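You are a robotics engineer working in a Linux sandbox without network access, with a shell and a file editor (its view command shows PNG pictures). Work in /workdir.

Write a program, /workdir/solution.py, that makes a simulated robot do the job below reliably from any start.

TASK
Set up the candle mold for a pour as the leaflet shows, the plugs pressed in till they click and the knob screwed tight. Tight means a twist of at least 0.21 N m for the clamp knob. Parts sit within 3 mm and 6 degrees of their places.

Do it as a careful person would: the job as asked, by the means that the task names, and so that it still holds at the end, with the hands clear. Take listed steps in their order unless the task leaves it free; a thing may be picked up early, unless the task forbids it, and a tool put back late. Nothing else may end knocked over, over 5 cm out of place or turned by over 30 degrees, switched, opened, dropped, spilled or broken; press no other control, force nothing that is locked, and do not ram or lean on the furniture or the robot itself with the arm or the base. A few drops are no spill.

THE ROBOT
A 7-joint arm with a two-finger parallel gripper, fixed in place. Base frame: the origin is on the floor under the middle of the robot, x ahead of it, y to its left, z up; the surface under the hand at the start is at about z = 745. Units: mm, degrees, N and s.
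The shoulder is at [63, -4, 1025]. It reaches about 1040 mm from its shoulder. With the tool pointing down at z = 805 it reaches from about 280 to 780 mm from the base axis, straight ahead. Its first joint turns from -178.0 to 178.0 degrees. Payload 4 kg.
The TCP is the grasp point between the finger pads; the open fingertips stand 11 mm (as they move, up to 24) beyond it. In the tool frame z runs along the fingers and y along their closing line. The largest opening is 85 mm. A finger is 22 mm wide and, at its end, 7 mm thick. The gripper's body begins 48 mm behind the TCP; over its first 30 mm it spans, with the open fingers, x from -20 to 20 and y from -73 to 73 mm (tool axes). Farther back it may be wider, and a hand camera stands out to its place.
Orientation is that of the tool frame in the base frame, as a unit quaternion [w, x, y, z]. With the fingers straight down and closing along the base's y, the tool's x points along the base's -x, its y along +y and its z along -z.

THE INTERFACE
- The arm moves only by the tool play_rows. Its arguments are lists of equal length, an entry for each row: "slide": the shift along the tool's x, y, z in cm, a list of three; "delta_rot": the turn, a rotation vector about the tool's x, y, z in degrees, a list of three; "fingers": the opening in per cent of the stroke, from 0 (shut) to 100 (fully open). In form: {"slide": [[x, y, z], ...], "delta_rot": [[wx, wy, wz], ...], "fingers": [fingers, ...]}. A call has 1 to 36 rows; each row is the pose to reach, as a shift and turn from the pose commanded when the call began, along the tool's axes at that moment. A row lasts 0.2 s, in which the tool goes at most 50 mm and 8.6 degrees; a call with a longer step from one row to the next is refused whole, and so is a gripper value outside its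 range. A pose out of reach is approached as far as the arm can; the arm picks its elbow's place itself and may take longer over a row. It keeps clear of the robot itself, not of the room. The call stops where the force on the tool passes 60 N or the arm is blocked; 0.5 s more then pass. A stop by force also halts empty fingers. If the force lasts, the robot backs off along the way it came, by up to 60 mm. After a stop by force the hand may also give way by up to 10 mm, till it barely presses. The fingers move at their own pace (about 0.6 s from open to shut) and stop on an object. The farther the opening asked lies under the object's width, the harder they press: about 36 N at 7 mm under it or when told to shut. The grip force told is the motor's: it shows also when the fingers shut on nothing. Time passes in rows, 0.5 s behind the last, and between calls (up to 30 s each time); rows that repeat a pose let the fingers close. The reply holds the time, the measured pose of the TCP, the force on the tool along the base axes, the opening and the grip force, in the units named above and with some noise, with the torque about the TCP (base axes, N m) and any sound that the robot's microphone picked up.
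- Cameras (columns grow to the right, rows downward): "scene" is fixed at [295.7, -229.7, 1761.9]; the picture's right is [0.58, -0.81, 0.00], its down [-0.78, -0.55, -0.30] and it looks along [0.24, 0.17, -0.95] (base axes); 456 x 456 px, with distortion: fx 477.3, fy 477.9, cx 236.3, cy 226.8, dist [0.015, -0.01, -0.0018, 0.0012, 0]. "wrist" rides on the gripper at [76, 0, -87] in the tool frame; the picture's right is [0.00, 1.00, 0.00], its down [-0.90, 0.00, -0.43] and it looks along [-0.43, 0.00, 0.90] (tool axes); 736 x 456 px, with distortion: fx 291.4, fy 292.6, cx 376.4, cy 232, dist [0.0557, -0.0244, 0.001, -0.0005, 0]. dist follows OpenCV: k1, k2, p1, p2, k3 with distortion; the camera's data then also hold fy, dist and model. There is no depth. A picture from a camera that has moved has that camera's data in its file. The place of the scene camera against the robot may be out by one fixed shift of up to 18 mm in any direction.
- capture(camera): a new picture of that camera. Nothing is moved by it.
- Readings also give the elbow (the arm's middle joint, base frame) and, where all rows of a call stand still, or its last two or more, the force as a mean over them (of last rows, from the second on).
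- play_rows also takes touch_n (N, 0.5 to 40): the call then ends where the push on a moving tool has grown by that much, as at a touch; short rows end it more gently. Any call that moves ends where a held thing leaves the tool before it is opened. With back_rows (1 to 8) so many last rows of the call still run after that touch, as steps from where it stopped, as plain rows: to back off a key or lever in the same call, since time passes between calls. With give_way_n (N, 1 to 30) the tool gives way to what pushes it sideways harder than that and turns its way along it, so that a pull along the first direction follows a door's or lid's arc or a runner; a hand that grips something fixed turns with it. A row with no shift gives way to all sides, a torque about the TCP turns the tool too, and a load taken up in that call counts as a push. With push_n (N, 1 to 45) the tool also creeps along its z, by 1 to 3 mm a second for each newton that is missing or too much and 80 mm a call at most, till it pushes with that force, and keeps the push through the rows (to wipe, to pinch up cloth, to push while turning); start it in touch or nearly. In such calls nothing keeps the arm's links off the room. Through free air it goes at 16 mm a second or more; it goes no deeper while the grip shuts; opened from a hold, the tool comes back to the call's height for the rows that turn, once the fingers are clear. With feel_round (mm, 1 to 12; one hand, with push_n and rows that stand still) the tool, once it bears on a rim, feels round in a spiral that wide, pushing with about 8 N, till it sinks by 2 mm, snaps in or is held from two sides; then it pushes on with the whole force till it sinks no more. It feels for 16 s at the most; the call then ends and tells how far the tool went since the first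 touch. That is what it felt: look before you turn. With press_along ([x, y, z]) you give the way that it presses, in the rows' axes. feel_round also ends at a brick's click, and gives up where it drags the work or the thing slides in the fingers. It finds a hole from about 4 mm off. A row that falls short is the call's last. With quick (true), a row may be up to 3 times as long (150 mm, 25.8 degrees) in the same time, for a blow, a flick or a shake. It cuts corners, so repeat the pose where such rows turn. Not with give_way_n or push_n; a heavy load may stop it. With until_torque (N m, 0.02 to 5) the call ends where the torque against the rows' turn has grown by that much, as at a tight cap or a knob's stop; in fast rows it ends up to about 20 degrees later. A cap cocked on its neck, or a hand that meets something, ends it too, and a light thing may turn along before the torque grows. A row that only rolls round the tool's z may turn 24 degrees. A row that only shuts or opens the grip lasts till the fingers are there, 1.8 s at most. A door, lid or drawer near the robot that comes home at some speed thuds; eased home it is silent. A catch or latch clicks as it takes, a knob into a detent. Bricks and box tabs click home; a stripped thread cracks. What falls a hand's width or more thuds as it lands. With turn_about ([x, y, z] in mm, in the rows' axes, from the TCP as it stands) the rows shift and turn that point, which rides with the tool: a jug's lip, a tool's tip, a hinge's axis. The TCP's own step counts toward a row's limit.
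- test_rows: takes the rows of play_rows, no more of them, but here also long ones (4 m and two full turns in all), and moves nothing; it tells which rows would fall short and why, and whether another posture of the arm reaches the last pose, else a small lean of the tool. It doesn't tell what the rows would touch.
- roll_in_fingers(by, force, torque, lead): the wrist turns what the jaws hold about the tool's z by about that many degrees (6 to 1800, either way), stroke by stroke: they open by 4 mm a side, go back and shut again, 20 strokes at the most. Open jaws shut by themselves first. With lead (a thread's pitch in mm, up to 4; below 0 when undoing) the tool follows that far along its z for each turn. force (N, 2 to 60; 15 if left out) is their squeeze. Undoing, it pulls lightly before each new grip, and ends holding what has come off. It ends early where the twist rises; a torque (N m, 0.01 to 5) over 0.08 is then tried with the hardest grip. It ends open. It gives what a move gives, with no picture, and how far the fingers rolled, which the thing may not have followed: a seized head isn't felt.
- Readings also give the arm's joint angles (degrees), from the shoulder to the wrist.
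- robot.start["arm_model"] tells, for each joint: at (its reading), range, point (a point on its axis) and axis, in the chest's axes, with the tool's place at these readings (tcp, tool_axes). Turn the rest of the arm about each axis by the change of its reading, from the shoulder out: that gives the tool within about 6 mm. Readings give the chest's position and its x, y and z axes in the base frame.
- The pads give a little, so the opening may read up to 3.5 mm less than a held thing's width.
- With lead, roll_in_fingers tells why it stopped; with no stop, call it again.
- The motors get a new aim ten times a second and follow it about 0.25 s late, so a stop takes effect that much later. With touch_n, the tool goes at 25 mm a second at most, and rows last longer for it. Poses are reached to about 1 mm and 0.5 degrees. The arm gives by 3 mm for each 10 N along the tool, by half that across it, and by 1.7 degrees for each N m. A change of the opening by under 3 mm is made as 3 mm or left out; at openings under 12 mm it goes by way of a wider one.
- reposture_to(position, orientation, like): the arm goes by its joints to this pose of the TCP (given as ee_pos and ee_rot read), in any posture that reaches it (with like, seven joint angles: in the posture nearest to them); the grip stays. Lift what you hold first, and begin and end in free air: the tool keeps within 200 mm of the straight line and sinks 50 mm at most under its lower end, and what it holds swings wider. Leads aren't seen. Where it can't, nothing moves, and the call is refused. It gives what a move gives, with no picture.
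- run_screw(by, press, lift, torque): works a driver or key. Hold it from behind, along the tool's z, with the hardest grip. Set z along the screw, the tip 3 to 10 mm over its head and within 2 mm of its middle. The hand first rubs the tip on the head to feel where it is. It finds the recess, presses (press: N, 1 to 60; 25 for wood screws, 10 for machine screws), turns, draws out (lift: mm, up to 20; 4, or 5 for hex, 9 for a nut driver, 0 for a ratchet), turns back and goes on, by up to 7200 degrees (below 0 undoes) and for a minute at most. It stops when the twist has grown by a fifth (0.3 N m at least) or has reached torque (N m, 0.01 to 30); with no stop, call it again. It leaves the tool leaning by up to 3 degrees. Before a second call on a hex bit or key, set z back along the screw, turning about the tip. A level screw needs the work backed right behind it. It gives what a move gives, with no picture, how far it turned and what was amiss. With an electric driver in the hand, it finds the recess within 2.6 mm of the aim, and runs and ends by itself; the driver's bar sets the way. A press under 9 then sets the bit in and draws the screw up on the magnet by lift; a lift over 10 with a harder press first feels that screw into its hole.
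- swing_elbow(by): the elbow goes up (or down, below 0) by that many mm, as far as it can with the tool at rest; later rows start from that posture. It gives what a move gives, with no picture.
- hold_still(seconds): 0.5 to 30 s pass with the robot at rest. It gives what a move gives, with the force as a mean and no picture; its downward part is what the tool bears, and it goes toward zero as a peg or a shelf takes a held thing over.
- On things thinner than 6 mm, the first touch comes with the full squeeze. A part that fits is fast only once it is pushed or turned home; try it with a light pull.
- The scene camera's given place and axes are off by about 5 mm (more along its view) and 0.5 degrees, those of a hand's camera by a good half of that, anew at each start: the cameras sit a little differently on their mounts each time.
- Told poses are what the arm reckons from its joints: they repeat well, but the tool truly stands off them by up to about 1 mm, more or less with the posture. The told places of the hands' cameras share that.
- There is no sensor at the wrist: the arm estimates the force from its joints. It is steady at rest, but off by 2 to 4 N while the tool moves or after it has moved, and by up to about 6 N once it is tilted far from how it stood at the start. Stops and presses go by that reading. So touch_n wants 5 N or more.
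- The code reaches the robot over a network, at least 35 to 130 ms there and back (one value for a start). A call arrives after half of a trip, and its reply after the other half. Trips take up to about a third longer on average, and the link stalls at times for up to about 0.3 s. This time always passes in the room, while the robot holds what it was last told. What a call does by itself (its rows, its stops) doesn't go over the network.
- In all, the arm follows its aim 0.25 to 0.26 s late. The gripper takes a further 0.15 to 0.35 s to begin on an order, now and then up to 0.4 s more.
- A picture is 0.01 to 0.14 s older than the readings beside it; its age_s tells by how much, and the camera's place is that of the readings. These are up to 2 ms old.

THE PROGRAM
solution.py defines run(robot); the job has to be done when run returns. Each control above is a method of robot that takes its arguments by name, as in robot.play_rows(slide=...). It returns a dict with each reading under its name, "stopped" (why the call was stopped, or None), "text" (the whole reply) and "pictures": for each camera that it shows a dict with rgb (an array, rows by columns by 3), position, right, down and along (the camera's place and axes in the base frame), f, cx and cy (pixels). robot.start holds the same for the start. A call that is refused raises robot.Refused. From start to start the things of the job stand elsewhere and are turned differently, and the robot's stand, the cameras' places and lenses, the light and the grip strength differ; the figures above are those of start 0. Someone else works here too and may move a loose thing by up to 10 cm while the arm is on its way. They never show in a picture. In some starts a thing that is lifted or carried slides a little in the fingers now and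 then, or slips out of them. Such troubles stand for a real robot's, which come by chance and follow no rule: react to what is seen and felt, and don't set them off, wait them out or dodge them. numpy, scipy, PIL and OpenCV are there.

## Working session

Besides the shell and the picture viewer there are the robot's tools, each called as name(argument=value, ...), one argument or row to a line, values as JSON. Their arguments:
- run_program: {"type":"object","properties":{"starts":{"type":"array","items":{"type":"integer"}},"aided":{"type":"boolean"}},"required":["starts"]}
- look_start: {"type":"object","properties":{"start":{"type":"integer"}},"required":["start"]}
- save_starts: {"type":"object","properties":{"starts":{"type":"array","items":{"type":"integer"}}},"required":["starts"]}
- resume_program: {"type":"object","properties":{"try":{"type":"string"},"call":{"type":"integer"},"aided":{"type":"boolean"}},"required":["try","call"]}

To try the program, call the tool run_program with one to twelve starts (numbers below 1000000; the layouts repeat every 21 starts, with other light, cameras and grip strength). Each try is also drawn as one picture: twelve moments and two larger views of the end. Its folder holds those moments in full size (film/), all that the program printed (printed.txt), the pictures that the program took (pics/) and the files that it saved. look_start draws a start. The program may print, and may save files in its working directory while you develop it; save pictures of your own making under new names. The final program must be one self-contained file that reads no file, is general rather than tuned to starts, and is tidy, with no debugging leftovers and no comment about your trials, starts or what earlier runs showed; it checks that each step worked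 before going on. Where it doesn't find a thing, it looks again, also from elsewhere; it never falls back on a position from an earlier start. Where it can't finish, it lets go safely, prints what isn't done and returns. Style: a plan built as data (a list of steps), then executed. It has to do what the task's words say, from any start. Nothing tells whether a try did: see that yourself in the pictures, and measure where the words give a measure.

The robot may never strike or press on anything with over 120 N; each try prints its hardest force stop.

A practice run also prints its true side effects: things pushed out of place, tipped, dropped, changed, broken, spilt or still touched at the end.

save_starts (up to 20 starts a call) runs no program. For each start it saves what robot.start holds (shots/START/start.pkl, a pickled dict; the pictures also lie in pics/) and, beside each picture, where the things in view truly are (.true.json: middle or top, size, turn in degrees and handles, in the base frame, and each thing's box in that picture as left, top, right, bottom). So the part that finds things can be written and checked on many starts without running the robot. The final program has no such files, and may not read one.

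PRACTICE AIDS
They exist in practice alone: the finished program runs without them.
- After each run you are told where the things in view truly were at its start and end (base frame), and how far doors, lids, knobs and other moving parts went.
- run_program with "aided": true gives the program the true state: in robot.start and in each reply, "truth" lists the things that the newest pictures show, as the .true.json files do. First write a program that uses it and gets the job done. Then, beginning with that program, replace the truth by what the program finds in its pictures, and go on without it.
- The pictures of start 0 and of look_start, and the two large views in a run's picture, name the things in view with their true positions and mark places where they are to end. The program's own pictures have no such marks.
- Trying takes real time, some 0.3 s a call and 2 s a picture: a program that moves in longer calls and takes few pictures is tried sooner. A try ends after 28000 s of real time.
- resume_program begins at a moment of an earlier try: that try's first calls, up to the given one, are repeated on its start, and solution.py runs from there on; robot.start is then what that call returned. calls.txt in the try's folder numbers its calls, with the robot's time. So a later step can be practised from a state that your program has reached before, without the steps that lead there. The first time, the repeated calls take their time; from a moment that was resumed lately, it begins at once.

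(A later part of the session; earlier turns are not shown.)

```bash
cd /workdir && cat src/50_find* src/55_survey*
```

```text
# ---------------------------------------------------------------- finding things

class Chart:
    """A grid over a piece of the table, onto which views are laid as if seen from above."""

    def __init__(self, low, high, room=None, cell=2.0):
        self.cell = cell
        self.grid = np.stack(np.meshgrid(np.arange(low[0], high[0], cell),
                                         np.arange(low[1], high[1], cell), indexing="ij"), -1)
        self.level = room.level(np.insert(self.grid, 2, 0.0, -1)) if room else None

    def layer(self, view, name, z):
        """A map of the view as it would lie at height z, and where that is in sight."""
        pixels = view.project(np.dstack([self.grid, np.full(self.grid.shape[:2], z)]))
        return view.sample(name, pixels), view.sample("free", pixels)

    def stencil(self, points, half):
        """A kernel that takes the mean over these horizontal offsets."""
        n = int(half / self.cell) + 2
        kernel = np.zeros((2 * n + 1, 2 * n + 1), np.float32)
        np.add.at(kernel, tuple(np.round(points[:, :2] / self.cell).astype(int).T + n), 1 / len(points))
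        return cv2.GaussianBlur(kernel, (0, 0), 0.5)

    def peaks(self, score, count, apart):
        """The places of the highest local maxima, best first, and their indices in the grid."""
        top = ndimage.maximum_filter(score, size=2 * int(apart / self.cell) + 1)
        cells = np.argwhere((score == top) & (score > 0.02))
        cells = cells[np.argsort(-score[tuple(cells.T)])[:count]]
        return [(self.grid[tuple(cell)], tuple(cell)) for cell in cells]

    def contains(self, point):
        return bool(np.all(point[:2] >= self.grid[0, 0]) and np.all(point[:2] <= self.grid[-1, -1]))


def spread(image, kernel):
    return cv2.filter2D(image.astype(np.float32), -1, kernel, borderType=cv2.BORDER_CONSTANT)


def bright_circles(chart, views, radius, z):
    """For each place, how well the views show a bright circle round it at height z."""
    kernel = chart.stencil(circle(radius, 0, 360), radius)
    total, seen = 0.0, 0.3
    for view in views:
        light, free = chart.layer(view, "light", z)
        around = cv2.GaussianBlur(light, (0, 0), 4.0 / chart.cell)
        total = total + spread(np.clip((light - around) / (around + 25) / 0.15, -1, 1) * free, kernel)
        seen = seen + spread(free, kernel)
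    return total / seen


RIMS = [circle(SOCKET_RADIUS[size], SOCKET_HEIGHT, 72, spot[:2]) for size, spot in SOCKETS]


def socket_rims(base, view):
    """Points on the rims of the sockets, and the rims' normals there in a view."""
    return base.to_world(np.vstack(RIMS)), np.vstack([circle_normals(rim, base, view) for rim in RIMS])


def find_base(chart, views):
    """The mold base, from the pattern of its four sockets; None if no view shows it."""
    best, base = 0.15, None
    for view in views:
        rims = {size: cv2.dilate(np.maximum(bright_circles(chart, [view], radius, PLATE_Z + SOCKET_HEIGHT), 0),
                                 np.ones((3, 3), np.uint8)) for size, radius in SOCKET_RADIUS.items()}
        for yaw in np.arange(-90, 90, 3.0):
            steps = [np.round((turn(UP, yaw) @ spot)[:2] / chart.cell).astype(int) for _, spot in SOCKETS]
            score = np.prod([np.roll(rims[size], -step, (0, 1)) for (size, _), step in zip(SOCKETS, steps)], 0)
            if score.max() ** 0.25 > best:
                spot = chart.grid[np.unravel_index(score.argmax(), score.shape)]
                best, base = score.max() ** 0.25, Pose(np.r_[spot, PLATE_Z], turn(UP, yaw))
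    return base


def calibrate(base, views):
    """Fits the camera's mount and the base's place to the socket rims in all views together.

    Gives the mount, the base, and the median miss in pixels.
    """
    def unpack(x):
        return (CAMERA * Pose(x[:3], from_turn_vector(x[3:6])),
                Pose(base.p + x[6:9], turn(UP, x[9]) @ base.R))

    def misses(x):
        mount, place = unpack(x)
        points = place.to_world(np.vstack(RIMS))
        return np.concatenate([np.sum((view.project(points[used], view.tool * mount) - pixels) * normals, 1)
                               for view, used, pixels, normals in seen])

    x = np.zeros(10)
    stiffness = vec(0.5, 0.5, 0.5, 4, 4, 4, 0, 0, 10, 0)
    for reach in (12, 9, 6, 3, 2):
        mount, place = unpack(x)
        seen = []
        for view in views:
            view.remount(mount)
            points, normals = socket_rims(place, view)
            pixels = view.project(points)
            offsets, weights = find_edges(view, pixels, normals, "ridge", reach)
            used = (weights > 0.9) & (view.sample("free", pixels) > 0.99)
            seen.append((view, used, (pixels + normals * offsets[:, None])[used], normals[used]))
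        scale = reach / 4
        x = least_squares(lambda x: np.r_[scale * np.arcsinh(misses(x) / scale), stiffness * x], x).x
    mount, place = unpack(x)
    for view in views:
        view.remount(mount)
    return mount, place, float(np.median(abs(misses(x))))


def shows_base(view, base, parts):
    """Whether the socket rims that none of the parts hides lie where the base is thought to stand."""
    hidden = np.zeros(view.rgb.shape[:2], np.uint8)
    for part in parts:
        for _, outline in hulls(part.kind, part.pose, view):
            cv2.fillConvexPoly(hidden, np.round(outline).astype(np.int32), 1)
    points, normals = socket_rims(base, view)
    pixels = view.project(points)
    used = view.sees(points)
    used[used] = cv2.dilate(hidden, np.ones((3, 3), np.uint8))[tuple(pixels[used].astype(int).T[::-1])] == 0
    if used.sum() < 30:
        return True
    offsets, weights = find_edges(view, pixels[used], normals[used], "ridge", 4)
    log(' base', used.sum(), round(np.mean(weights * (abs(offsets) < 1.5)), 2)) #DEV
    return np.mean(weights * (abs(offsets) < 1.5)) > 0.33


def posed(kind, middle, axis, spin=0.0):
    R = swing(UP, axis) @ turn(UP, spin)
    return Pose(middle - R[:, 2] * kind.height / 2, R)


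def differ(kind, a, b, shift, degrees):
    """Whether two poses of a part lie farther apart than a shift or a tilt."""
    tilt = angle_between(a.axis, b.axis)
    return norm(kind.middle(a) - kind.middle(b)) > shift or min(tilt, 180 - tilt if kind.two_ended else tilt) > degrees


def lowest(kind, pose):
    return float(pose.to_world(np.vstack(kind.solids))[:, 2].min())


def blobs(view, colour):
    """The patches of a colour in a view, as (middle pixel, area in pixels)."""
    mask = ((view.map(colour) > 127) & (view.map("free") > 0)).astype(np.uint8)
    contours, _ = cv2.findContours(cv2.morphologyEx(mask, cv2.MORPH_CLOSE, np.ones((3, 3), np.uint8)),
                                   cv2.RETR_EXTERNAL, cv2.CHAIN_APPROX_NONE)
    moments = [cv2.moments(contour) for contour in contours]
    return [(vec(m["m10"], m["m01"]) / m["m00"], m["m00"]) for m in moments if m["m00"] > 60]


def colour_spots(kind, chart, views):
    """Places of patches that have this kind's colour and about its size, the most often seen first."""
    area = 2800.0 if kind is CROSS else np.pi * kind.radius ** 2
    spots = []
    for view in views:
        for pixel, size in blobs(view, kind.colour):
            spot = view.at_height(pixel, MAT_Z + 7)
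            if chart.contains(spot) and 0.4 < size / view.scale(spot) ** 2 / area < 2.2:
                spots.append(spot)
    groups = []
    while spots:
        points = np.array(spots)
        near = np.linalg.norm(points[:, None] - points[None], axis=2) < 16
        group = near[near.sum(1).argmax()]
        groups.append(np.median(points[group], 0))
        spots = list(points[~group])
    return groups


def attitudes(kind):
    """Ways in which a part may lie, as (axis, spin): the usual one first, then all others."""
    spins = (0, 22, 45, 67) if kind is CROSS else (0,)
    tilts = (20, 160) if kind is CROSS else (35, 90, 145)
    others = [turn(compass(a), tilt) @ UP for tilt in tilts for a in range(0, 360, 60)] + [-UP]
    return [(UP, spin) for spin in spins], [(axis, spin) for axis in others for spin in spins[::2]]


def standing_tubes(kind, chart, views):
    for z in (MAT_Z, TABLE_Z, PLATE_Z + 6):
        score = bright_circles(chart, views, kind.radius - 1.2, z + kind.height)
        for spot, _ in chart.peaks(score, 4, 20):
            yield Pose(np.r_[spot, z])


def lying_rods(kind, chart, views):
    """Lists of poses in which a tube or pin might lie: the tube found by its long edges, the pin by its colour."""
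    z, half = chart.level + kind.radius, kind.height / 2
    layers = []
    for view in views:
        image, free = chart.layer(view, "brass" if kind is PIN else "light", z)
        steep = 1 / (1 + (np.linalg.norm(chart.grid - view.pose.p[:2], axis=2) / (view.pose.p[2] - z) / 0.6) ** 4)
        layers.append((image if kind is PIN else np.array(np.gradient(np.log(image + 25))),
                       (cv2.erode(free, np.ones((3, 3), np.uint8)) * steep).astype(np.float32)))
    seen = sum(weight for _, weight in layers) + 0.1
    scores, directions = [], range(0, 180, 6)
    for direction in directions:
        along, across = compass(direction), compass(direction + 90)

        def strip(aside, low=-half, high=half):
            return chart.stencil(np.linspace(low, high, 90)[:, None] * along + aside * across, 1.8 * half)

        if kind is PIN:
            brass = sum(image * weight for image, weight in layers) / seen
            scores.append(spread(brass, strip(0) - (strip(-7) + strip(7)) / 2))
            continue
        edges = sum(ramp(abs(gx * across[0] + gy * across[1]) - 2 * abs(gx * along[0] + gy * along[1]), 0.01, 0.05)
                    * weight for (gx, gy), weight in layers) / seen
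        beyond = (strip(0, half + 6, half + 25) + strip(0, -half - 25, -half - 6)) / 2
        lines = cv2.dilate(np.maximum(spread(edges, strip(0) - 0.8 * beyond), 0), np.ones((3, 3), np.uint8))
        step = np.round(1.06 * kind.radius * across[:2] / chart.cell).astype(int)
        scores.append(np.sqrt(np.roll(lines, step, (0, 1)) * np.roll(lines, -step, (0, 1))))
    for spot, cell in chart.peaks(cv2.GaussianBlur(np.max(scores, 0), (0, 0), 0.8), 10, 14):
        axis = compass(directions[np.argmax([score[cell] for score in scores])])
        yield [posed(kind, np.r_[spot, z[cell]] + shift * axis, axis) for shift in (0, -12, 12)]


def standing_pins(chart, views):
    total, seen = 0.0, 3.0
    for view in views:
        for z in np.arange(MAT_Z + 20, MAT_Z + PIN.height, 6):
            brass, free = chart.layer(view, "brass", z)
            total, seen = total + brass * free, seen + free
    score = cv2.GaussianBlur(total / seen, (0, 0), 0.7)
    for spot, _ in chart.peaks(score, 8, 14):
        yield Pose(np.r_[spot, MAT_Z])


@dataclass(eq=False)
class Part:
    kind: Kind
    pose: Pose
    score: float = 1.0

    @property
    def middle(self):
        return self.kind.middle(self.pose)

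    def overlaps(self, other):
        """Whether the two cannot both be there."""
        room = sum(min(part.kind.radius, 25.0, part.kind.height / 2 + 8) for part in (self, other))
        return norm(self.middle - other.middle) < max(0.7 * room, 10.0)


def nearest_views(point, views, count=4):
    usable = [view for view in views if view.sees(point)]
    return sorted(usable, key=lambda view: norm(view.pose.p - point))[:count]


def refined(kind, guesses, views):
    """The part that fits the views best, starting from each of the guessed poses."""
    parts = [Part(kind, guesses[0], 0.0)]
    views = nearest_views(parts[0].middle, views)
    if len(views) < 2:
        return parts[0]
    for guess in guesses:
        pose = fit(kind, guess, views, np.eye(6)[:3], (8,))
        pose = fit(kind, pose, views, np.eye(6), (8, 5, 4, 3, 2, 1.5))
        if kind.two_ended and pose.axis[2] < 0:
            pose = posed(kind, kind.middle(pose), -pose.axis)
        if lowest(kind, pose) > TABLE_Z - 4:
            rarity = 0.08 if pose.tilt > 60 and not kind.two_ended else 0.0
            parts.append(Part(kind, pose, agreement(kind, pose, views) - rarity))
    best = max(parts, key=lambda part: part.score)
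    if best.score > 0 and best.pose.tilt < 12 and kind is not PIN:
        pose = fit(kind, posed(kind, best.middle, UP, best.pose.yaw), views, motions(np.eye(3), [UP]), (3, 2, 1.5))
        upright = Part(kind, pose, agreement(kind, pose, views))
        if upright.score > best.score - 0.05:
            return upright
    return best


def guesses_of(kind, chart, views):
    """Rough poses of things that may be of this kind: lists of them, one for each place.

    The poses in which such a part usually rests come first, then the unusual ones.
    """
    if kind.two_ended:
        standing = list(standing_pins(chart, views) if kind is PIN else standing_tubes(kind, chart, views))
        yield [[pose] for pose in standing]
        tipped = [turn(compass(a), 14) @ UP for a in range(0, 360, 60)]
        yield ([[posed(kind, pose.p + (UP - axis / 2) * kind.height, axis) for axis in tipped] for pose in standing]
               + list(lying_rods(kind, chart, views)))
    else:
        spots = colour_spots(kind, chart, views)
        for ways in attitudes(kind):
            yield [[posed(kind, spot, axis, spin) for axis, spin in ways] for spot in spots]


def find_parts(chart, views, room, doubtful):
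    """The parts that the views show on a chart, other than those known to be in the room.

    The doubtful parts compete with what is newly found.
    """
    def missing(kind, parts):
        return kind.count - sum(part.kind is kind for part in known + parts)

    known = room.loose + room.seated
    sources = {kind: guesses_of(kind, chart, views) for kind in KINDS}
    candidates, found = list(doubtful), []
    for _ in ("usual", "unusual"):
        sure = [part for part in found if part.score > part.kind.sure]
        for kind in KINDS:
            if missing(kind, sure) > 0:
                candidates += [refined(kind, guesses, views) for guesses in next(sources[kind])
                               if not any(Part(kind, guesses[0]).overlaps(part) for part in known + sure)]
        found = []
        for part in sorted(candidates, key=lambda part: -part.score):
            if (part.score > part.kind.likely and missing(part.kind, found) > 0 and room.admits(part)
                    and not any(part.overlaps(other) for other in known + found)):
                found.append(part)
    find_parts.candidates = candidates #DEV
    return found


def hold_in(view, load):
    """The pose in the tool frame that a view shows of a held part, and how well it shows it.

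    The pose thought of is kept unless the part has clearly slid down or swung in the fingers.
    """
    kind = load.kind
    squash = min(view.opening / (2 * kind.grip_radius), 1.0) if kind.soft else 1.0
    hand = view.tool * Pose(np.zeros(3), np.diag([1, squash, 1]))
    x, y, z = view.tool.R.T
    thought, down = hand * load.pose, unit(y * y[2] - UP)
    pose = fit(kind, thought, [view], motions([x]), (3, 2, 1.5))
    score = agreement(kind, pose, [view])
    first = score #DEV
    if score < 0.7:
        slid = []
        for sink, pitch in itertools.product(range(0, 31 if kind.two_ended else 13, 4), (0, -14, 14)):
            guess = Pose(hand.p + down * sink, turn(y, pitch) @ hand.R) * load.pose
            guess = fit(kind, guess, [view], motions([down], [y]), (10, 6, 4))
            slid.append(fit(kind, guess, [view], motions([x, z], [y]), (3, 2, 1.5, 1.5)))
        best = max(slid, key=lambda guess: agreement(kind, guess, [view]))
        log(' slid?', view.tool.to_local(kind.middle(best)) - load.middle, round(agreement(kind, best, [view]), 2)) #DEV
        if agreement(kind, best, [view]) > score + 0.12 and differ(kind, best, thought, 2.5, 3.5):
            pose, score = best, agreement(kind, best, [view])
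    seen = Pose(hand.to_local(pose.p), Rotation.from_matrix(np.linalg.solve(hand.R, pose.R)).as_matrix())
    log(' in hand', kind.middle(seen) - load.middle, round(angle_between(seen.axis, load.pose.axis), 1), round(first, 2), round(score, 2)) #DEV
    return seen, score


def with_spokes_on_axes(ring, views):
    """A ring's pose, turned about its axis so that its spokes lie along its x and y."""
    inner, hub = (mark.radius for mark in ring.kind.marks[:2])
    likeness = np.zeros(360)
    for view in views:
        def colours(radius):
            pixels = view.project(ring.pose.to_world(circle(radius, ring.kind.height, 360)))
            return view.sample("rgb", pixels), view.sample("free", pixels)

        face = np.median(colours(inner + 3)[0], 0)
        for radius in np.linspace(hub + 1.5, inner - 1.5, 4):
            rgb, free = colours(radius)
            likeness += free * np.exp(-3 * np.linalg.norm(rgb - face, axis=1) / norm(face))
    return spun(ring.pose, np.argmax(ndimage.gaussian_filter1d(likeness.reshape(4, 90).sum(0), 2, mode="wrap")))
```

```bash
cd /workdir && cat src/57_room* src/60_arm* src/70_plan*
```

```text
# ---------------------------------------------------------------- the table and what stands on it

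LEAFLET_SIZE = (420.0, 300.0)
LEAFLET_RULES = (-201, -67, 67, 201)      # the upright lines between its panels, from its middle


def landmarks(views):
    """Points in space, from the features that pairs of views have in common."""
    sift, matcher, features, points = cv2.SIFT_create(contrastThreshold=0.015), cv2.BFMatcher(), [], []
    for view in views:
        keys, looks = sift.detectAndCompute((view.map("light") // 255).astype(np.uint8), view.map("free"))
        if len(keys) > 1:
            features.append((view.pose.p, view.ray(np.array([key.pt for key in keys])), looks))
    for (a, rays_a, looks_a), (b, rays_b, looks_b) in itertools.combinations(features, 2):
        for match, second in matcher.knnMatch(looks_a, looks_b, k=2):
            u, v = rays_a[match.queryIdx], rays_b[match.trainIdx]
            if match.distance < 0.75 * second.distance and u @ v < 0.985:
                s, t = np.linalg.lstsq(np.c_[u, -v], b - a, rcond=None)[0]
                if min(s, t) > 100 and norm(a + s * u - b - t * v) < 2.0:
                    points.append(a + s * u)
    return np.array(points).reshape(-1, 3)


def find_leaflet(views):
    """The frame of the standing leaflet (at its foot, x up its slope, y along it), or None."""
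    points = landmarks(views)
    points = points[points[:, 2] > PLATE_Z + 8]
    on_sheet, random = points[:0], np.random.default_rng(0)
    for _ in range(600 if len(points) > 25 else 0):
        a, b, c = random.choice(points, 3, replace=False)
        normal = unit(np.cross(b - a, c - a))
        near = points[abs((points - a) @ normal) < 2.5]
        if abs(normal[2]) < 0.8 and norm(normal) > 0.5 and len(near) > len(on_sheet):
            on_sheet = near
    if len(on_sheet) < 25:
        return None
    centre = on_sheet.mean(0)
    normal = np.linalg.svd(on_sheet - centre, full_matrices=False)[2][2]
    normal *= np.sign(normal[2])
    slope = unit(UP - normal[2] * normal)
    sheet = Pose(centre - slope * (centre[2] - TABLE_Z) / slope[2], np.c_[slope, np.cross(normal, slope), normal])
    grid = sheet.to_world(cuboid(np.arange(20, 170, 2.0), np.arange(-400, 401), (0,))).reshape(-1, 801, 3)
    dark, seen = 0.0, 20.0
    for view in views:
        pixels = view.project(grid)
        light, free = view.sample("light", pixels), view.sample("free", pixels)
        dark = dark + np.sum(np.clip(1 - light / (cv2.blur(light, (15, 1)) + 1), -0.06, 0.06) * free, 0)
        seen = seen + free.sum(0)
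    rules = ndimage.maximum_filter1d(dark / seen, 5)
    middle = np.argmax(sum(np.roll(rules, -rule) for rule in LEAFLET_RULES)[300:501]) - 100
    return sheet.shifted(sheet.R[:, 1] * middle)


def find_mat(chart, views):
    """The frame of the mat and half its sides, or None."""
    layers = [chart.layer(view, "green", MAT_Z) for view in views]
    green = sum(image * free for image, free in layers) / (sum(free for _, free in layers) + 0.1) > 0.5
    patches, count = ndimage.label(ndimage.binary_opening(ndimage.binary_closing(green, iterations=2), iterations=4))
    if not count:
        return None
    largest = patches == 1 + np.argmax(np.bincount(patches.ravel())[1:])
    centre, sides, angle = cv2.minAreaRect(chart.grid[largest].astype(np.float32))
    return Pose(vec(*centre, MAT_Z), turn(UP, angle)), np.array(sides) / 2 + 1


def skin(solids):
    """Points all over convex solids that stand upright, some millimetres apart."""
    points = []
    for solid in solids:
        low, high = solid[:, 2].min(), solid[:, 2].max()
        outline = np.unique(solid[::2 if len(solid) > 90 else 1, :2].round(), axis=0)
        core = (outline + outline.mean(0)) / 2
        points += [np.c_[outline, np.full(len(outline), z)] for z in np.linspace(low, high, int((high - low) / 12) + 2)]
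        points += [np.c_[core, np.full(len(core), z)] for z in (low, high)]
    points = np.vstack(points)
    return points[np.unique((points / 4).round(), axis=0, return_index=True)[1]]


SKINS = {kind: skin(kind.solids) for kind in KINDS}
CORNERS = np.array(list(itertools.product((0, 1), repeat=3)))
POST = skin([lathe((4, 0), (4, POST_HEIGHT))])
PIN_HOLDER = skin([lathe((9, 0), (9, HOLDER_HEIGHT))])


def hand_boxes(opening):
    return np.array(finger_boxes(opening) + HAND_BOXES, float)


class Room:
    """What is known to stand on the table, and how much room that leaves to the hand."""

    def __init__(self, base, mat, leaflet):
        self.base, self.leaflet = base, leaflet
        self.floors = [(Pose(base.p + UP * SOCKET_HEIGHT, base.R @ turn(UP, 45)), vec(PLATE_HALF, PLATE_HALF))]
        self.floors += [mat] if mat else []
        self.fixtures = [base.to_world(POST)]
        if leaflet:
            width, height = LEAFLET_SIZE
            self.fixtures.append(leaflet.to_world(cuboid(np.linspace(0, height, 26),
                                                         np.linspace(-width / 2, width / 2, 36), (0,))))
        self.loose = []
        self.seated = []
        self.refuted = []

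    def is_complete(self):
        return sum(part.score > part.kind.likely + 0.08 for part in self.loose + self.seated) == len(PLAN)

    def admits(self, part):
        """Whether a part could really be where it was found."""
        if self.leaflet:
            _, along, off = self.leaflet.to_local(part.middle)
            if abs(along) < LEAFLET_SIZE[0] / 2 and off < min(part.kind.radius, 10):
                return False
        return part.score > part.kind.sure or not any(
            other.kind is part.kind and norm(other.middle - part.middle) < 10 for other in self.refuted)

    def add(self, parts):
        self.loose += parts
        self.fixtures += [PIN_HOLDER + np.r_[part.pose.p[:2], MAT_Z] for part in parts
                          if part.kind is PIN and part.pose.tilt < 10 and self.level(part.pose.p) <= MAT_Z]

    def refute(self, part):
        self.loose.remove(part)
        self.refuted.append(part)

    def in_sight(self, part, views):
        """In how many of the views the top of a part is hidden neither by the hand nor by other parts."""
        top = part.middle + UP * (part.middle[2] - lowest(part.kind, part.pose))
        cloud = self.cloud(top, without=part) - top
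        cloud, count = cloud[cloud[:, 2] > 12], 0
        for view in views:
            sight = unit(view.pose.p - top)
            if view.sees(np.array([top, part.middle])).all():
                count += np.linalg.norm(np.cross(cloud, sight), axis=1).min(initial=99) > 6
        return count

    def level(self, points):
        """The height of the surface under each point."""
        level = np.full(np.shape(points)[:-1], TABLE_Z)
        for frame, half in self.floors:
            over = np.all(abs(frame.to_local(points)[..., :2]) < half, -1)
            level = np.where(over, np.maximum(level, frame.p[2]), level)
        return level

    def cloud(self, near=None, without=None):
        """Points on all things but one; with near, on those within the hand's length of that place."""
        parts = [part.pose.to_world(SKINS[part.kind]) for part in self.loose + self.seated if part is not without]
        points = np.vstack(self.fixtures + parts)
        return points if near is None else points[np.linalg.norm(points[:, :2] - near[:2], axis=1) < 260]

    def headroom(self, tool, opening):
        """The least height of the hand above the table, mat or plate."""
        corners = tool.to_world(hand_boxes(opening)[:, CORNERS, (0, 1, 2)])
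        return float(np.min(corners[..., 2] - self.level(corners)))

    def clearance(self, tool, opening, cloud):
        """The least gap between the hand and the points, up to 30 mm."""
        boxes, points = hand_boxes(opening), tool.to_local(cloud)
        points = points[np.all((points > boxes.min((0, 1)) - 30) & (points < boxes.max((0, 1)) + 30), 1)]
        outside = np.maximum(np.maximum(boxes[:, :1] - points, points - boxes[:, 1:]), 0)
        return float(np.linalg.norm(outside, axis=2).min(initial=30.0))

    def gap_round(self, kind, pose, cloud):
        """The least gap between a part and the points or the table, up to 30 mm."""
        points = pose.to_local(cloud)
        aside = np.hypot(points[:, 0], points[:, 1]) - kind.radius
        along = abs(points[:, 2] - kind.height / 2) - kind.height / 2
        surface = pose.to_world(SKINS[kind])
        gap = min(float(np.min(surface[:, 2] - self.level(surface))), 30.0)
        return float(np.hypot(np.maximum(aside, 0), np.maximum(along, 0)).min(initial=gap))


# ---------------------------------------------------------------- the arm

FULL_OPENING = 85.0
ROWS_PER_CALL = 36


def tool_axes(heading, pointing=-UP):
    """Axes of the tool with its camera on the side of heading and its fingers along pointing."""
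    return swing(-UP, pointing) @ turn(UP, heading) @ np.diag([1.0, -1.0, -1.0])


def leaning(towards, lean):
    """The direction that points down, but by lean degrees towards a compass angle."""
    return compass(towards) * np.sin(np.radians(lean)) - UP * np.cos(np.radians(lean))


class Arm:
    """Moves the tool to poses in the base frame and keeps the newest readings."""

    def __init__(self, robot):
        self.robot = robot
        model = robot.start["arm_model"]
        joints = np.array(model["point"], float) + robot.start["chest position"]
        self.shoulder = np.r_[joints[0, :2], joints[1, 2]]
        self.upper_arm, self.forearm = norm(joints[3] - joints[1]), norm(joints[5] - joints[3])
        self.hand = norm(np.subtract(model["tcp"], model["point"][5]))
        self.mount = CAMERA
        self.camera_offsets = []
        self.opening = FULL_OPENING
        self.sounds = []
        self.read(robot.start)
        self.aim = self.pose

    def read(self, reply):
        w, x, y, z = reply["ee_rot"]
        self.reply = reply
        self.pose = Pose(reply["ee_pos"], Rotation.from_quat([x, y, z, w]).as_matrix())
        self.width = float(reply["gripper_width"])
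        self.force = np.array(reply["wrist_force"], float)
        self.sounds += [line for line in reply.get("text", "").splitlines() if line.startswith("heard")]
        return reply

    # -- reach

    def wrist_frame(self, position, pointing):
        """With the elbow up: the first six joint angles, and the tool's x for a last joint at zero."""
        to_wrist = position - self.hand * pointing - self.shoulder
        far, a, b = norm(to_wrist), self.upper_arm, self.forearm
        bend = np.degrees(np.arccos(np.clip((far ** 2 - a * a - b * b) / (2 * a * b), -1, 1)))
        lift = np.degrees(np.arccos(np.clip((far ** 2 + a * a - b * b) / (2 * a * far), -1, 1)))
        azimuth, slope = bearing(to_wrist), angle_between(to_wrist, UP) - lift
        forearm = leaning(azimuth, 180 - slope - bend)
        side = compass(azimuth + 90)
        twist = np.degrees(np.arctan2(pointing @ side, pointing @ np.cross(side, forearm)))
        angles = [azimuth, slope, 0.0, bend, -twist, angle_between(forearm, pointing)]
        return angles, unit(forearm - (forearm @ pointing) * pointing)

    def posture(self, pose):
        angles, x = self.wrist_frame(pose.p, pose.axis)
        return angles + [float(np.degrees(np.arctan2(pose.R[:, 1] @ x, pose.R[:, 0] @ x)))]

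    def reaches(self, pose):
        _, _, _, elbow, twist, wrist, roll = self.posture(pose)
        return 21 < elbow < 138 and abs(twist) < 125 and 14 < wrist < 110 and abs(roll) < 152

    def azimuth(self, point):
        return bearing(point - self.shoulder)

    # -- paths

    def line(self, start, goal, step):
        """Poses on the straight way, at most step mm apart."""
        spin = turn_vector(start.R.T @ goal.R)
        count = int(max(np.ceil(norm(goal.p - start.p) / step), np.ceil(norm(spin) / min(step / 4 + 1, 8.2)), 1))
        return [Pose(start.p + (goal.p - start.p) * s, start.R @ from_turn_vector(spin * s))
                for s in np.arange(1, count + 1) / count]

    def sweep(self, start, goal, step):
        """Like line, but eased, and rolling the way that keeps the last joint within its range."""
        rolls = self.posture(start)[6], self.posture(goal)[6]
        tipping = turn_vector(swing(start.axis, goal.axis))
        fine = []
        for s in np.linspace(0, 1, 41):
            position, z = start.p + (goal.p - start.p) * s, from_turn_vector(tipping * s) @ start.axis
            x = turn(z, -(rolls[0] + (rolls[1] - rolls[0]) * s)) @ self.wrist_frame(position, z)[1]
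            fine.append(Pose(position, np.c_[x, np.cross(z, x), z]))
        effort = np.cumsum([0] + [max(norm(b.p - a.p) / step, norm(turn_vector(a.R.T @ b.R)) / 8.0, 1e-6)
                                  for a, b in zip(fine, fine[1:])])
        count = int(np.ceil(effort[-1])) + 1
        pace = np.cumsum([0.5] + [1.0] * (count - 2) + [0.5]) if count > 1 else np.ones(1)
        poses = []
        for place in np.interp(pace / pace[-1] * effort[-1], effort, np.arange(41)):
            a, b = fine[min(int(place), 39)], fine[min(int(place), 39) + 1]
            s = place - min(int(place), 39)
            poses.append(Pose(a.p + (b.p - a.p) * s, a.R @ from_turn_vector(turn_vector(a.R.T @ b.R) * s)))
        return poses

    # -- moves

    def play(self, poses, **options):
        """Runs through the poses. Gives why the arm stopped early, or None."""
        for first in range(0, len(poses), ROWS_PER_CALL):
            rows = [self.aim.inverse() * pose for pose in poses[first:first + ROWS_PER_CALL]]
            reply = self.read(self.robot.play_rows(
                slide=[(row.p / 10).tolist() for row in rows],
                delta_rot=[turn_vector(row.R).tolist() for row in rows],
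                fingers=[100 * self.opening / FULL_OPENING] * len(rows), **options))
            last = poses[first + len(rows) - 1]
            self.aim = Pose(last.p, Rotation.from_matrix(last.R).as_matrix())
            sprung = self.pose.p - self.give()
            if reply["stopped"] or "push_n" in options or norm(sprung - last.p) > 2.5 + 0.1 * norm(self.force):
                self.aim = Pose(sprung, self.aim.R)
            if norm(turn_vector(last.R.T @ self.pose.R)) > 1.5:
                self.aim = Pose(self.aim.p, self.pose.R)
            if reply["stopped"]:
                return reply["stopped"]
        return None

    def give(self):
        """How far the force on the tool holds it off the commanded place."""
        if norm(self.force) < 6:
            return np.zeros(3)
        return self.pose.R @ (vec(0.15, 0.15, 0.3) * (self.force @ self.pose.R))

    def move(self, goal, step=25.0, **options):
        return self.play(self.line(self.aim, goal, step), **options)

    def settle(self, goal, tolerance=0.55):
        """Takes out what the arm misses of a pose in free air."""
        for _ in range(3):
            shift, rotation = goal.p - self.pose.p, goal.R @ self.pose.R.T
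            if norm(self.force) > 9 or (norm(shift * vec(1, 1, 0.5)) < tolerance and norm(turn_vector(rotation)) < 0.7):
                break
            self.move(Pose(self.aim.p + 0.7 * shift, rotation @ self.aim.R), 12.0)

    def grip(self, opening):
        self.opening = float(np.clip(opening, 0, FULL_OPENING))
        return self.play([self.aim] * 2)

    def reposture(self, goal):
        x, y, z, w = Rotation.from_matrix(goal.R).as_quat()
        self.read(self.robot.reposture_to(position=goal.p.tolist(), orientation=[w, x, y, z],
                                          like=[float(angle) for angle in self.posture(goal)]))
        self.aim = self.pose

    def raise_elbow(self):
        self.read(self.robot.swing_elbow(by=150))

    def roll(self, **how):
        """Turns what the fingers hold. Gives by how many degrees, and why it stopped."""
        reply = self.read(self.robot.roll_in_fingers(**how))
        self.aim, self.opening = self.pose, self.width
        log(' keys', list(reply)) #DEV
        return abs(float(reply["text"].split("fingers rolled:")[1].split()[0])), reply["stopped"] or ""

    def heard(self, sound):
        return any(sound in line for line in self.sounds)

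    def look(self):
        picture = self.robot.capture(camera="wrist")["pictures"]["wrist"]
        axes = Rotation.from_matrix(np.c_[picture["right"], picture["down"], picture["along"]]).as_matrix()
        tool = Pose(picture["position"], axes) * CAMERA.inverse()
        self.camera_offsets.append(self.pose.p - tool.p)
        return View(picture, tool.shifted(np.median(self.camera_offsets, 0)), self.width, self.mount)


# ---------------------------------------------------------------- choosing how to take and put a part

LEAST_GAP = 3.0
TRAVEL_GAP = 16.0
CRUISING_HEIGHT = 95.0    # of the empty hand above the table, over any part that may stand there
SLIDE = 22.0              # by which a long part may sink in the fingers and still be held
UPRIGHT_PITCH = 52        # up to this pitch in the hand, a part can be stood on the table
PITCHES = [0] + [sign * pitch for pitch in (5, 10, 15, 20, 25, 30, 37, 45, 52, 60, 75, 90) for sign in (1, -1)]


def holding(kind, pitch):
    """The pose of a part in the tool frame, with the tool leaning by pitch about its closing line."""
    tip, side = fingertip_reach(2 * kind.grip_radius), np.sign(pitch)
    R = turn(vec(0, 1, 0), pitch) @ np.diag([1.0, -1.0, -1.0])
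    axis = R[:, 2]
    if kind is PIN and abs(pitch) >= 45:
        corner = vec(-11 * side, 0, tip)
        return Pose(corner + 1.4 * side * R[:, 0] - axis * (kind.grip_floor + 12), R)
    if kind.two_ended:
        height = max(kind.grip_floor + 14 - abs(pitch) / 4, kind.height / 2)
        return Pose(vec(0, 0, tip - 14 + min(abs(pitch) / 9, 5)) - axis * height, R)
    on_axis, low_corner = vec(np.clip(pitch / 4, -5, 5), 0, tip - 3), vec(8 * side, 0, tip - 3)
    return Pose(on_axis + axis * (axis @ (low_corner - on_axis) - kind.grip_floor - 3), R)


def pitch_of(hold):
    return angle_between(hold.axis, -UP)


@dataclass
class Grasp:
    tool: Pose
    hold: Pose            # the part in the tool frame
    pitch: float
    cost: float


class Planner:
    """Chooses poses and routes that the arm reaches and that keep the hand off all things."""

    def __init__(self, arm, room):
        self.arm, self.room = arm, room

    def price(self, kind, tool, cloud, rise):
        """What a tight or awkward pose of the hand round a part costs; infinite if it will not do."""
        poses = [tool, backed(tool, kind.hover), tool.raised(rise)]
        if not all(self.arm.reaches(pose) for pose in poses):
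            return np.inf
        if min(self.room.headroom(tool, opening) for opening in (kind.open_width, 2 * kind.grip_radius)) < -0.5:
            return np.inf
        gap = min(self.room.clearance(pose, kind.open_width, cloud) for pose in poses + [backed(tool, kind.hover / 2)])
        if gap < LEAST_GAP:
            return np.inf
        return 2 * max(0.0, 8 - gap) + max(0.0, 15 - gap) + 0.02 * abs(self.arm.posture(tool)[6])

    def putting(self, kind, hold, target, rise, without=None):
        """The best pose of the tool that has a held part at its target, and its price."""
        if pitch_of(hold) > kind.most_pitch + 4:
            return None, np.inf
        cloud = self.room.cloud(target.p, without)
        tools = [spun(target, spin) * hold.inverse() for spin in np.arange(0, 360, kind.period or 7.5)]
        return min(((tool, self.price(kind, tool, cloud, rise)) for tool in tools), key=lambda pair: pair[1])

    def grasps(self, part):
        kind = part.kind
        frames = [part.pose]
        if kind.two_ended:
            frames.append(posed(kind, part.middle, -part.pose.axis))
        holds = {pitch: holding(kind, pitch).inverse() for pitch in PITCHES
                 if kind.two_ended or abs(pitch) <= UPRIGHT_PITCH}
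        for frame, spin in itertools.product(frames, np.arange(0, 360, 10.0)):
            turned = spun(frame, spin)
            for pitch, hold in holds.items():
                tool = turned * hold
                lean = angle_between(tool.axis, -UP)
                if lean < 60:
                    cost = 0.5 * abs(pitch) + 0.1 * lean + 20 * abs(tool.R[2, 1])
                    yield Grasp(tool, tool.inverse() * frame, pitch, cost)

    def grasp(self, part, target, rise, like=None):
        """The best grasp of a part on its way to a target, or None. With like, one near that pose."""
        kind, best, prices = part.kind, None, {}
        cloud = self.room.cloud(part.middle, without=part)
        options = list(self.grasps(part))
        for grasp in options if like else ():
            grasp.cost += 0.15 * norm(turn_vector(like.R.T @ grasp.tool.R))
        for grasp in sorted(options, key=lambda grasp: grasp.cost):
            if best and grasp.cost > best.cost:
                break
            grasp.cost += self.price(kind, grasp.tool, cloud, 25.0)
            if grasp.cost < (best.cost if best else np.inf):
                if kind.period or grasp.pitch not in prices:
                    prices[grasp.pitch] = self.putting(kind, grasp.hold, target, rise, part)[1]
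                grasp.cost += min(prices[grasp.pitch], 35.0 if abs(grasp.pitch) <= UPRIGHT_PITCH else 70.0)
                if not best or grasp.cost < best.cost:
                    best = grasp
        return best

    def parking(self, load):
        """A pose of the tool that sets a held part down where it is easy to take again, or None."""
        kind, room, here = load.kind, self.room, self.arm.pose.p
        lying = kind is PIN or pitch_of(load.pose) > UPRIGHT_PITCH + 4
        size = kind.height / 2 if lying else kind.radius
        cloud, rim = room.cloud(), circle(size + 10, 0, 16)
        spots = []
        for spot in room.base.p + cuboid(np.arange(-260, 141, 20), np.arange(-400, 401, 20), (0,)):
            levels = room.level(spot + rim)
            free = np.linalg.norm(cloud[:, :2] - spot[:2], axis=1).min() - size
            if (levels.min() == levels.max() <= MAT_Z and free > 25 and spot[0] > 380
                    and 340 < norm((spot - self.arm.shoulder)[:2]) < 650):
                cost = norm((spot - here)[:2]) + 0.5 * norm(spot - room.base.p) + 6 * max(0, 60 - free)
                spots.append((cost, np.r_[spot[:2], levels[0]]))
        for _, spot in sorted(spots, key=lambda pair: pair[0])[:25]:
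            if lying:
                upward = unit(-UP - load.pose.axis * (load.pose.axis @ -UP))
                rests = [Pose(spot + UP * kind.radius, np.c_[compass(a), compass(a + 90), UP]
                              @ np.array([load.pose.axis, np.cross(upward, load.pose.axis), upward]))
                         for a in range(0, 360, 15)]
                tools = [rest.shifted(-rest.R @ load.middle) for rest in rests]
            else:
                tools = [Pose(spot, turn(UP, spin)) * load.pose.inverse() for spin in range(0, 360, 15)]
            prices = [self.price(kind, tool, cloud, 25.0) + 0.03 * norm(turn_vector(self.arm.pose.R.T @ tool.R))
                      for tool in tools]
            if min(prices) < 15:
                return tools[int(np.argmin(prices))]
        return None

    def lifted(self, pose, rise):
        """The pose raised, and drawn in toward the shoulder as far as the reach needs."""
        if rise < 1:
            return pose
        inward = -compass(self.arm.azimuth(pose.p))
        options = (pose.shifted(UP * rise + inward * distance) for distance in range(0, 100, 5))
        return next((option for option in options if self.arm.reaches(option)), pose.raised(rise))

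    def is_clear(self, tool, cloud, load=None, headroom=TRAVEL_GAP):
        room, opening = self.room, self.arm.opening
        if room.clearance(tool, opening, cloud) < TRAVEL_GAP or room.headroom(tool, opening) < headroom:
            return False
        if not load:
            return True
        sunk = (tool * load.pose).raised(-SLIDE * load.kind.two_ended)
        return (room.gap_round(load.kind, tool * load.pose, cloud) >= TRAVEL_GAP - 5
                and room.gap_round(load.kind, sunk, cloud) >= LEAST_GAP)

    def passing_height(self, tool, cloud, load, cruising):
        headroom = CRUISING_HEIGHT if cruising else TRAVEL_GAP
        rises = (rise for rise in range(0, 250, 10) if self.is_clear(self.lifted(tool, rise), cloud, load, headroom))
        return tool.p[2] + next(rises, 250)

    def route(self, goal, load=None):
        """Rows to a pose that pass no higher than the things on the way make necessary."""
        arm, cloud = self.arm, self.room.cloud()
        across = [arm.aim] + arm.sweep(arm.aim, goal, 30.0)
        far = [min(norm((tool.p - end.p)[:2]) for end in (arm.aim, goal)) > 60 for tool in across]
        heights = np.array([self.passing_height(tool, cloud, load, away and not load) for tool, away in zip(across, far)])
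        raised = heights > np.array([tool.p[2] for tool in across])
        apart = abs(np.arange(len(across))[:, None] - np.arange(len(across)))
        slopes = np.where(raised, heights - 25 * np.maximum(apart - 1, 0), -np.inf).max(1)
        heights = ndimage.grey_closing(np.maximum(heights, slopes), size=5, mode="nearest")
        corners = [self.lifted(tool, z - tool.p[2]) for tool, z in zip(across, heights)]
        rows = arm.line(arm.aim, corners[0], 25.0) if corners[0] is not arm.aim else []
        for a, b in zip(corners, corners[1:]):
            rows += arm.line(a, b, 42.0)
        return rows + arm.line(corners[-1], goal, 20.0) + [goal] * (corners[-1] is not across[-1])

    def side_view(self, tool):
        """A pose near the given one that has the camera look at the same place from another side."""
        cloud = self.room.cloud(tool.p)
        rolls = sorted((-70, 70, -50, 50), key=lambda roll: (-abs(roll), abs(self.arm.posture(spun(tool, roll))[6])))
        options = (backed(spun(tool, roll), back) for back in (0, 25, 50, 75, 100) for roll in rolls)
        return next((pose for pose in options if self.arm.reaches(pose) and self.is_clear(pose, cloud)),
                    backed(tool, 100))

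    def viewpoint(self, spot, distance):
        """A pose in which the camera looks down at a spot, the tool leaning out as far as it must."""
        azimuth = self.arm.azimuth(spot)
        sight = vec(-np.sin(np.radians(20)), 0, np.cos(np.radians(20)))
        for lean in range(12, 60, 2):
            R = tool_axes(azimuth, leaning(azimuth, lean))
            tool = Pose(spot - R @ (distance * sight + CAMERA.p), R)
            if self.arm.reaches(tool) and (not self.room or self.is_clear(tool, self.room.cloud(tool.p))):
                return tool
        return None
```

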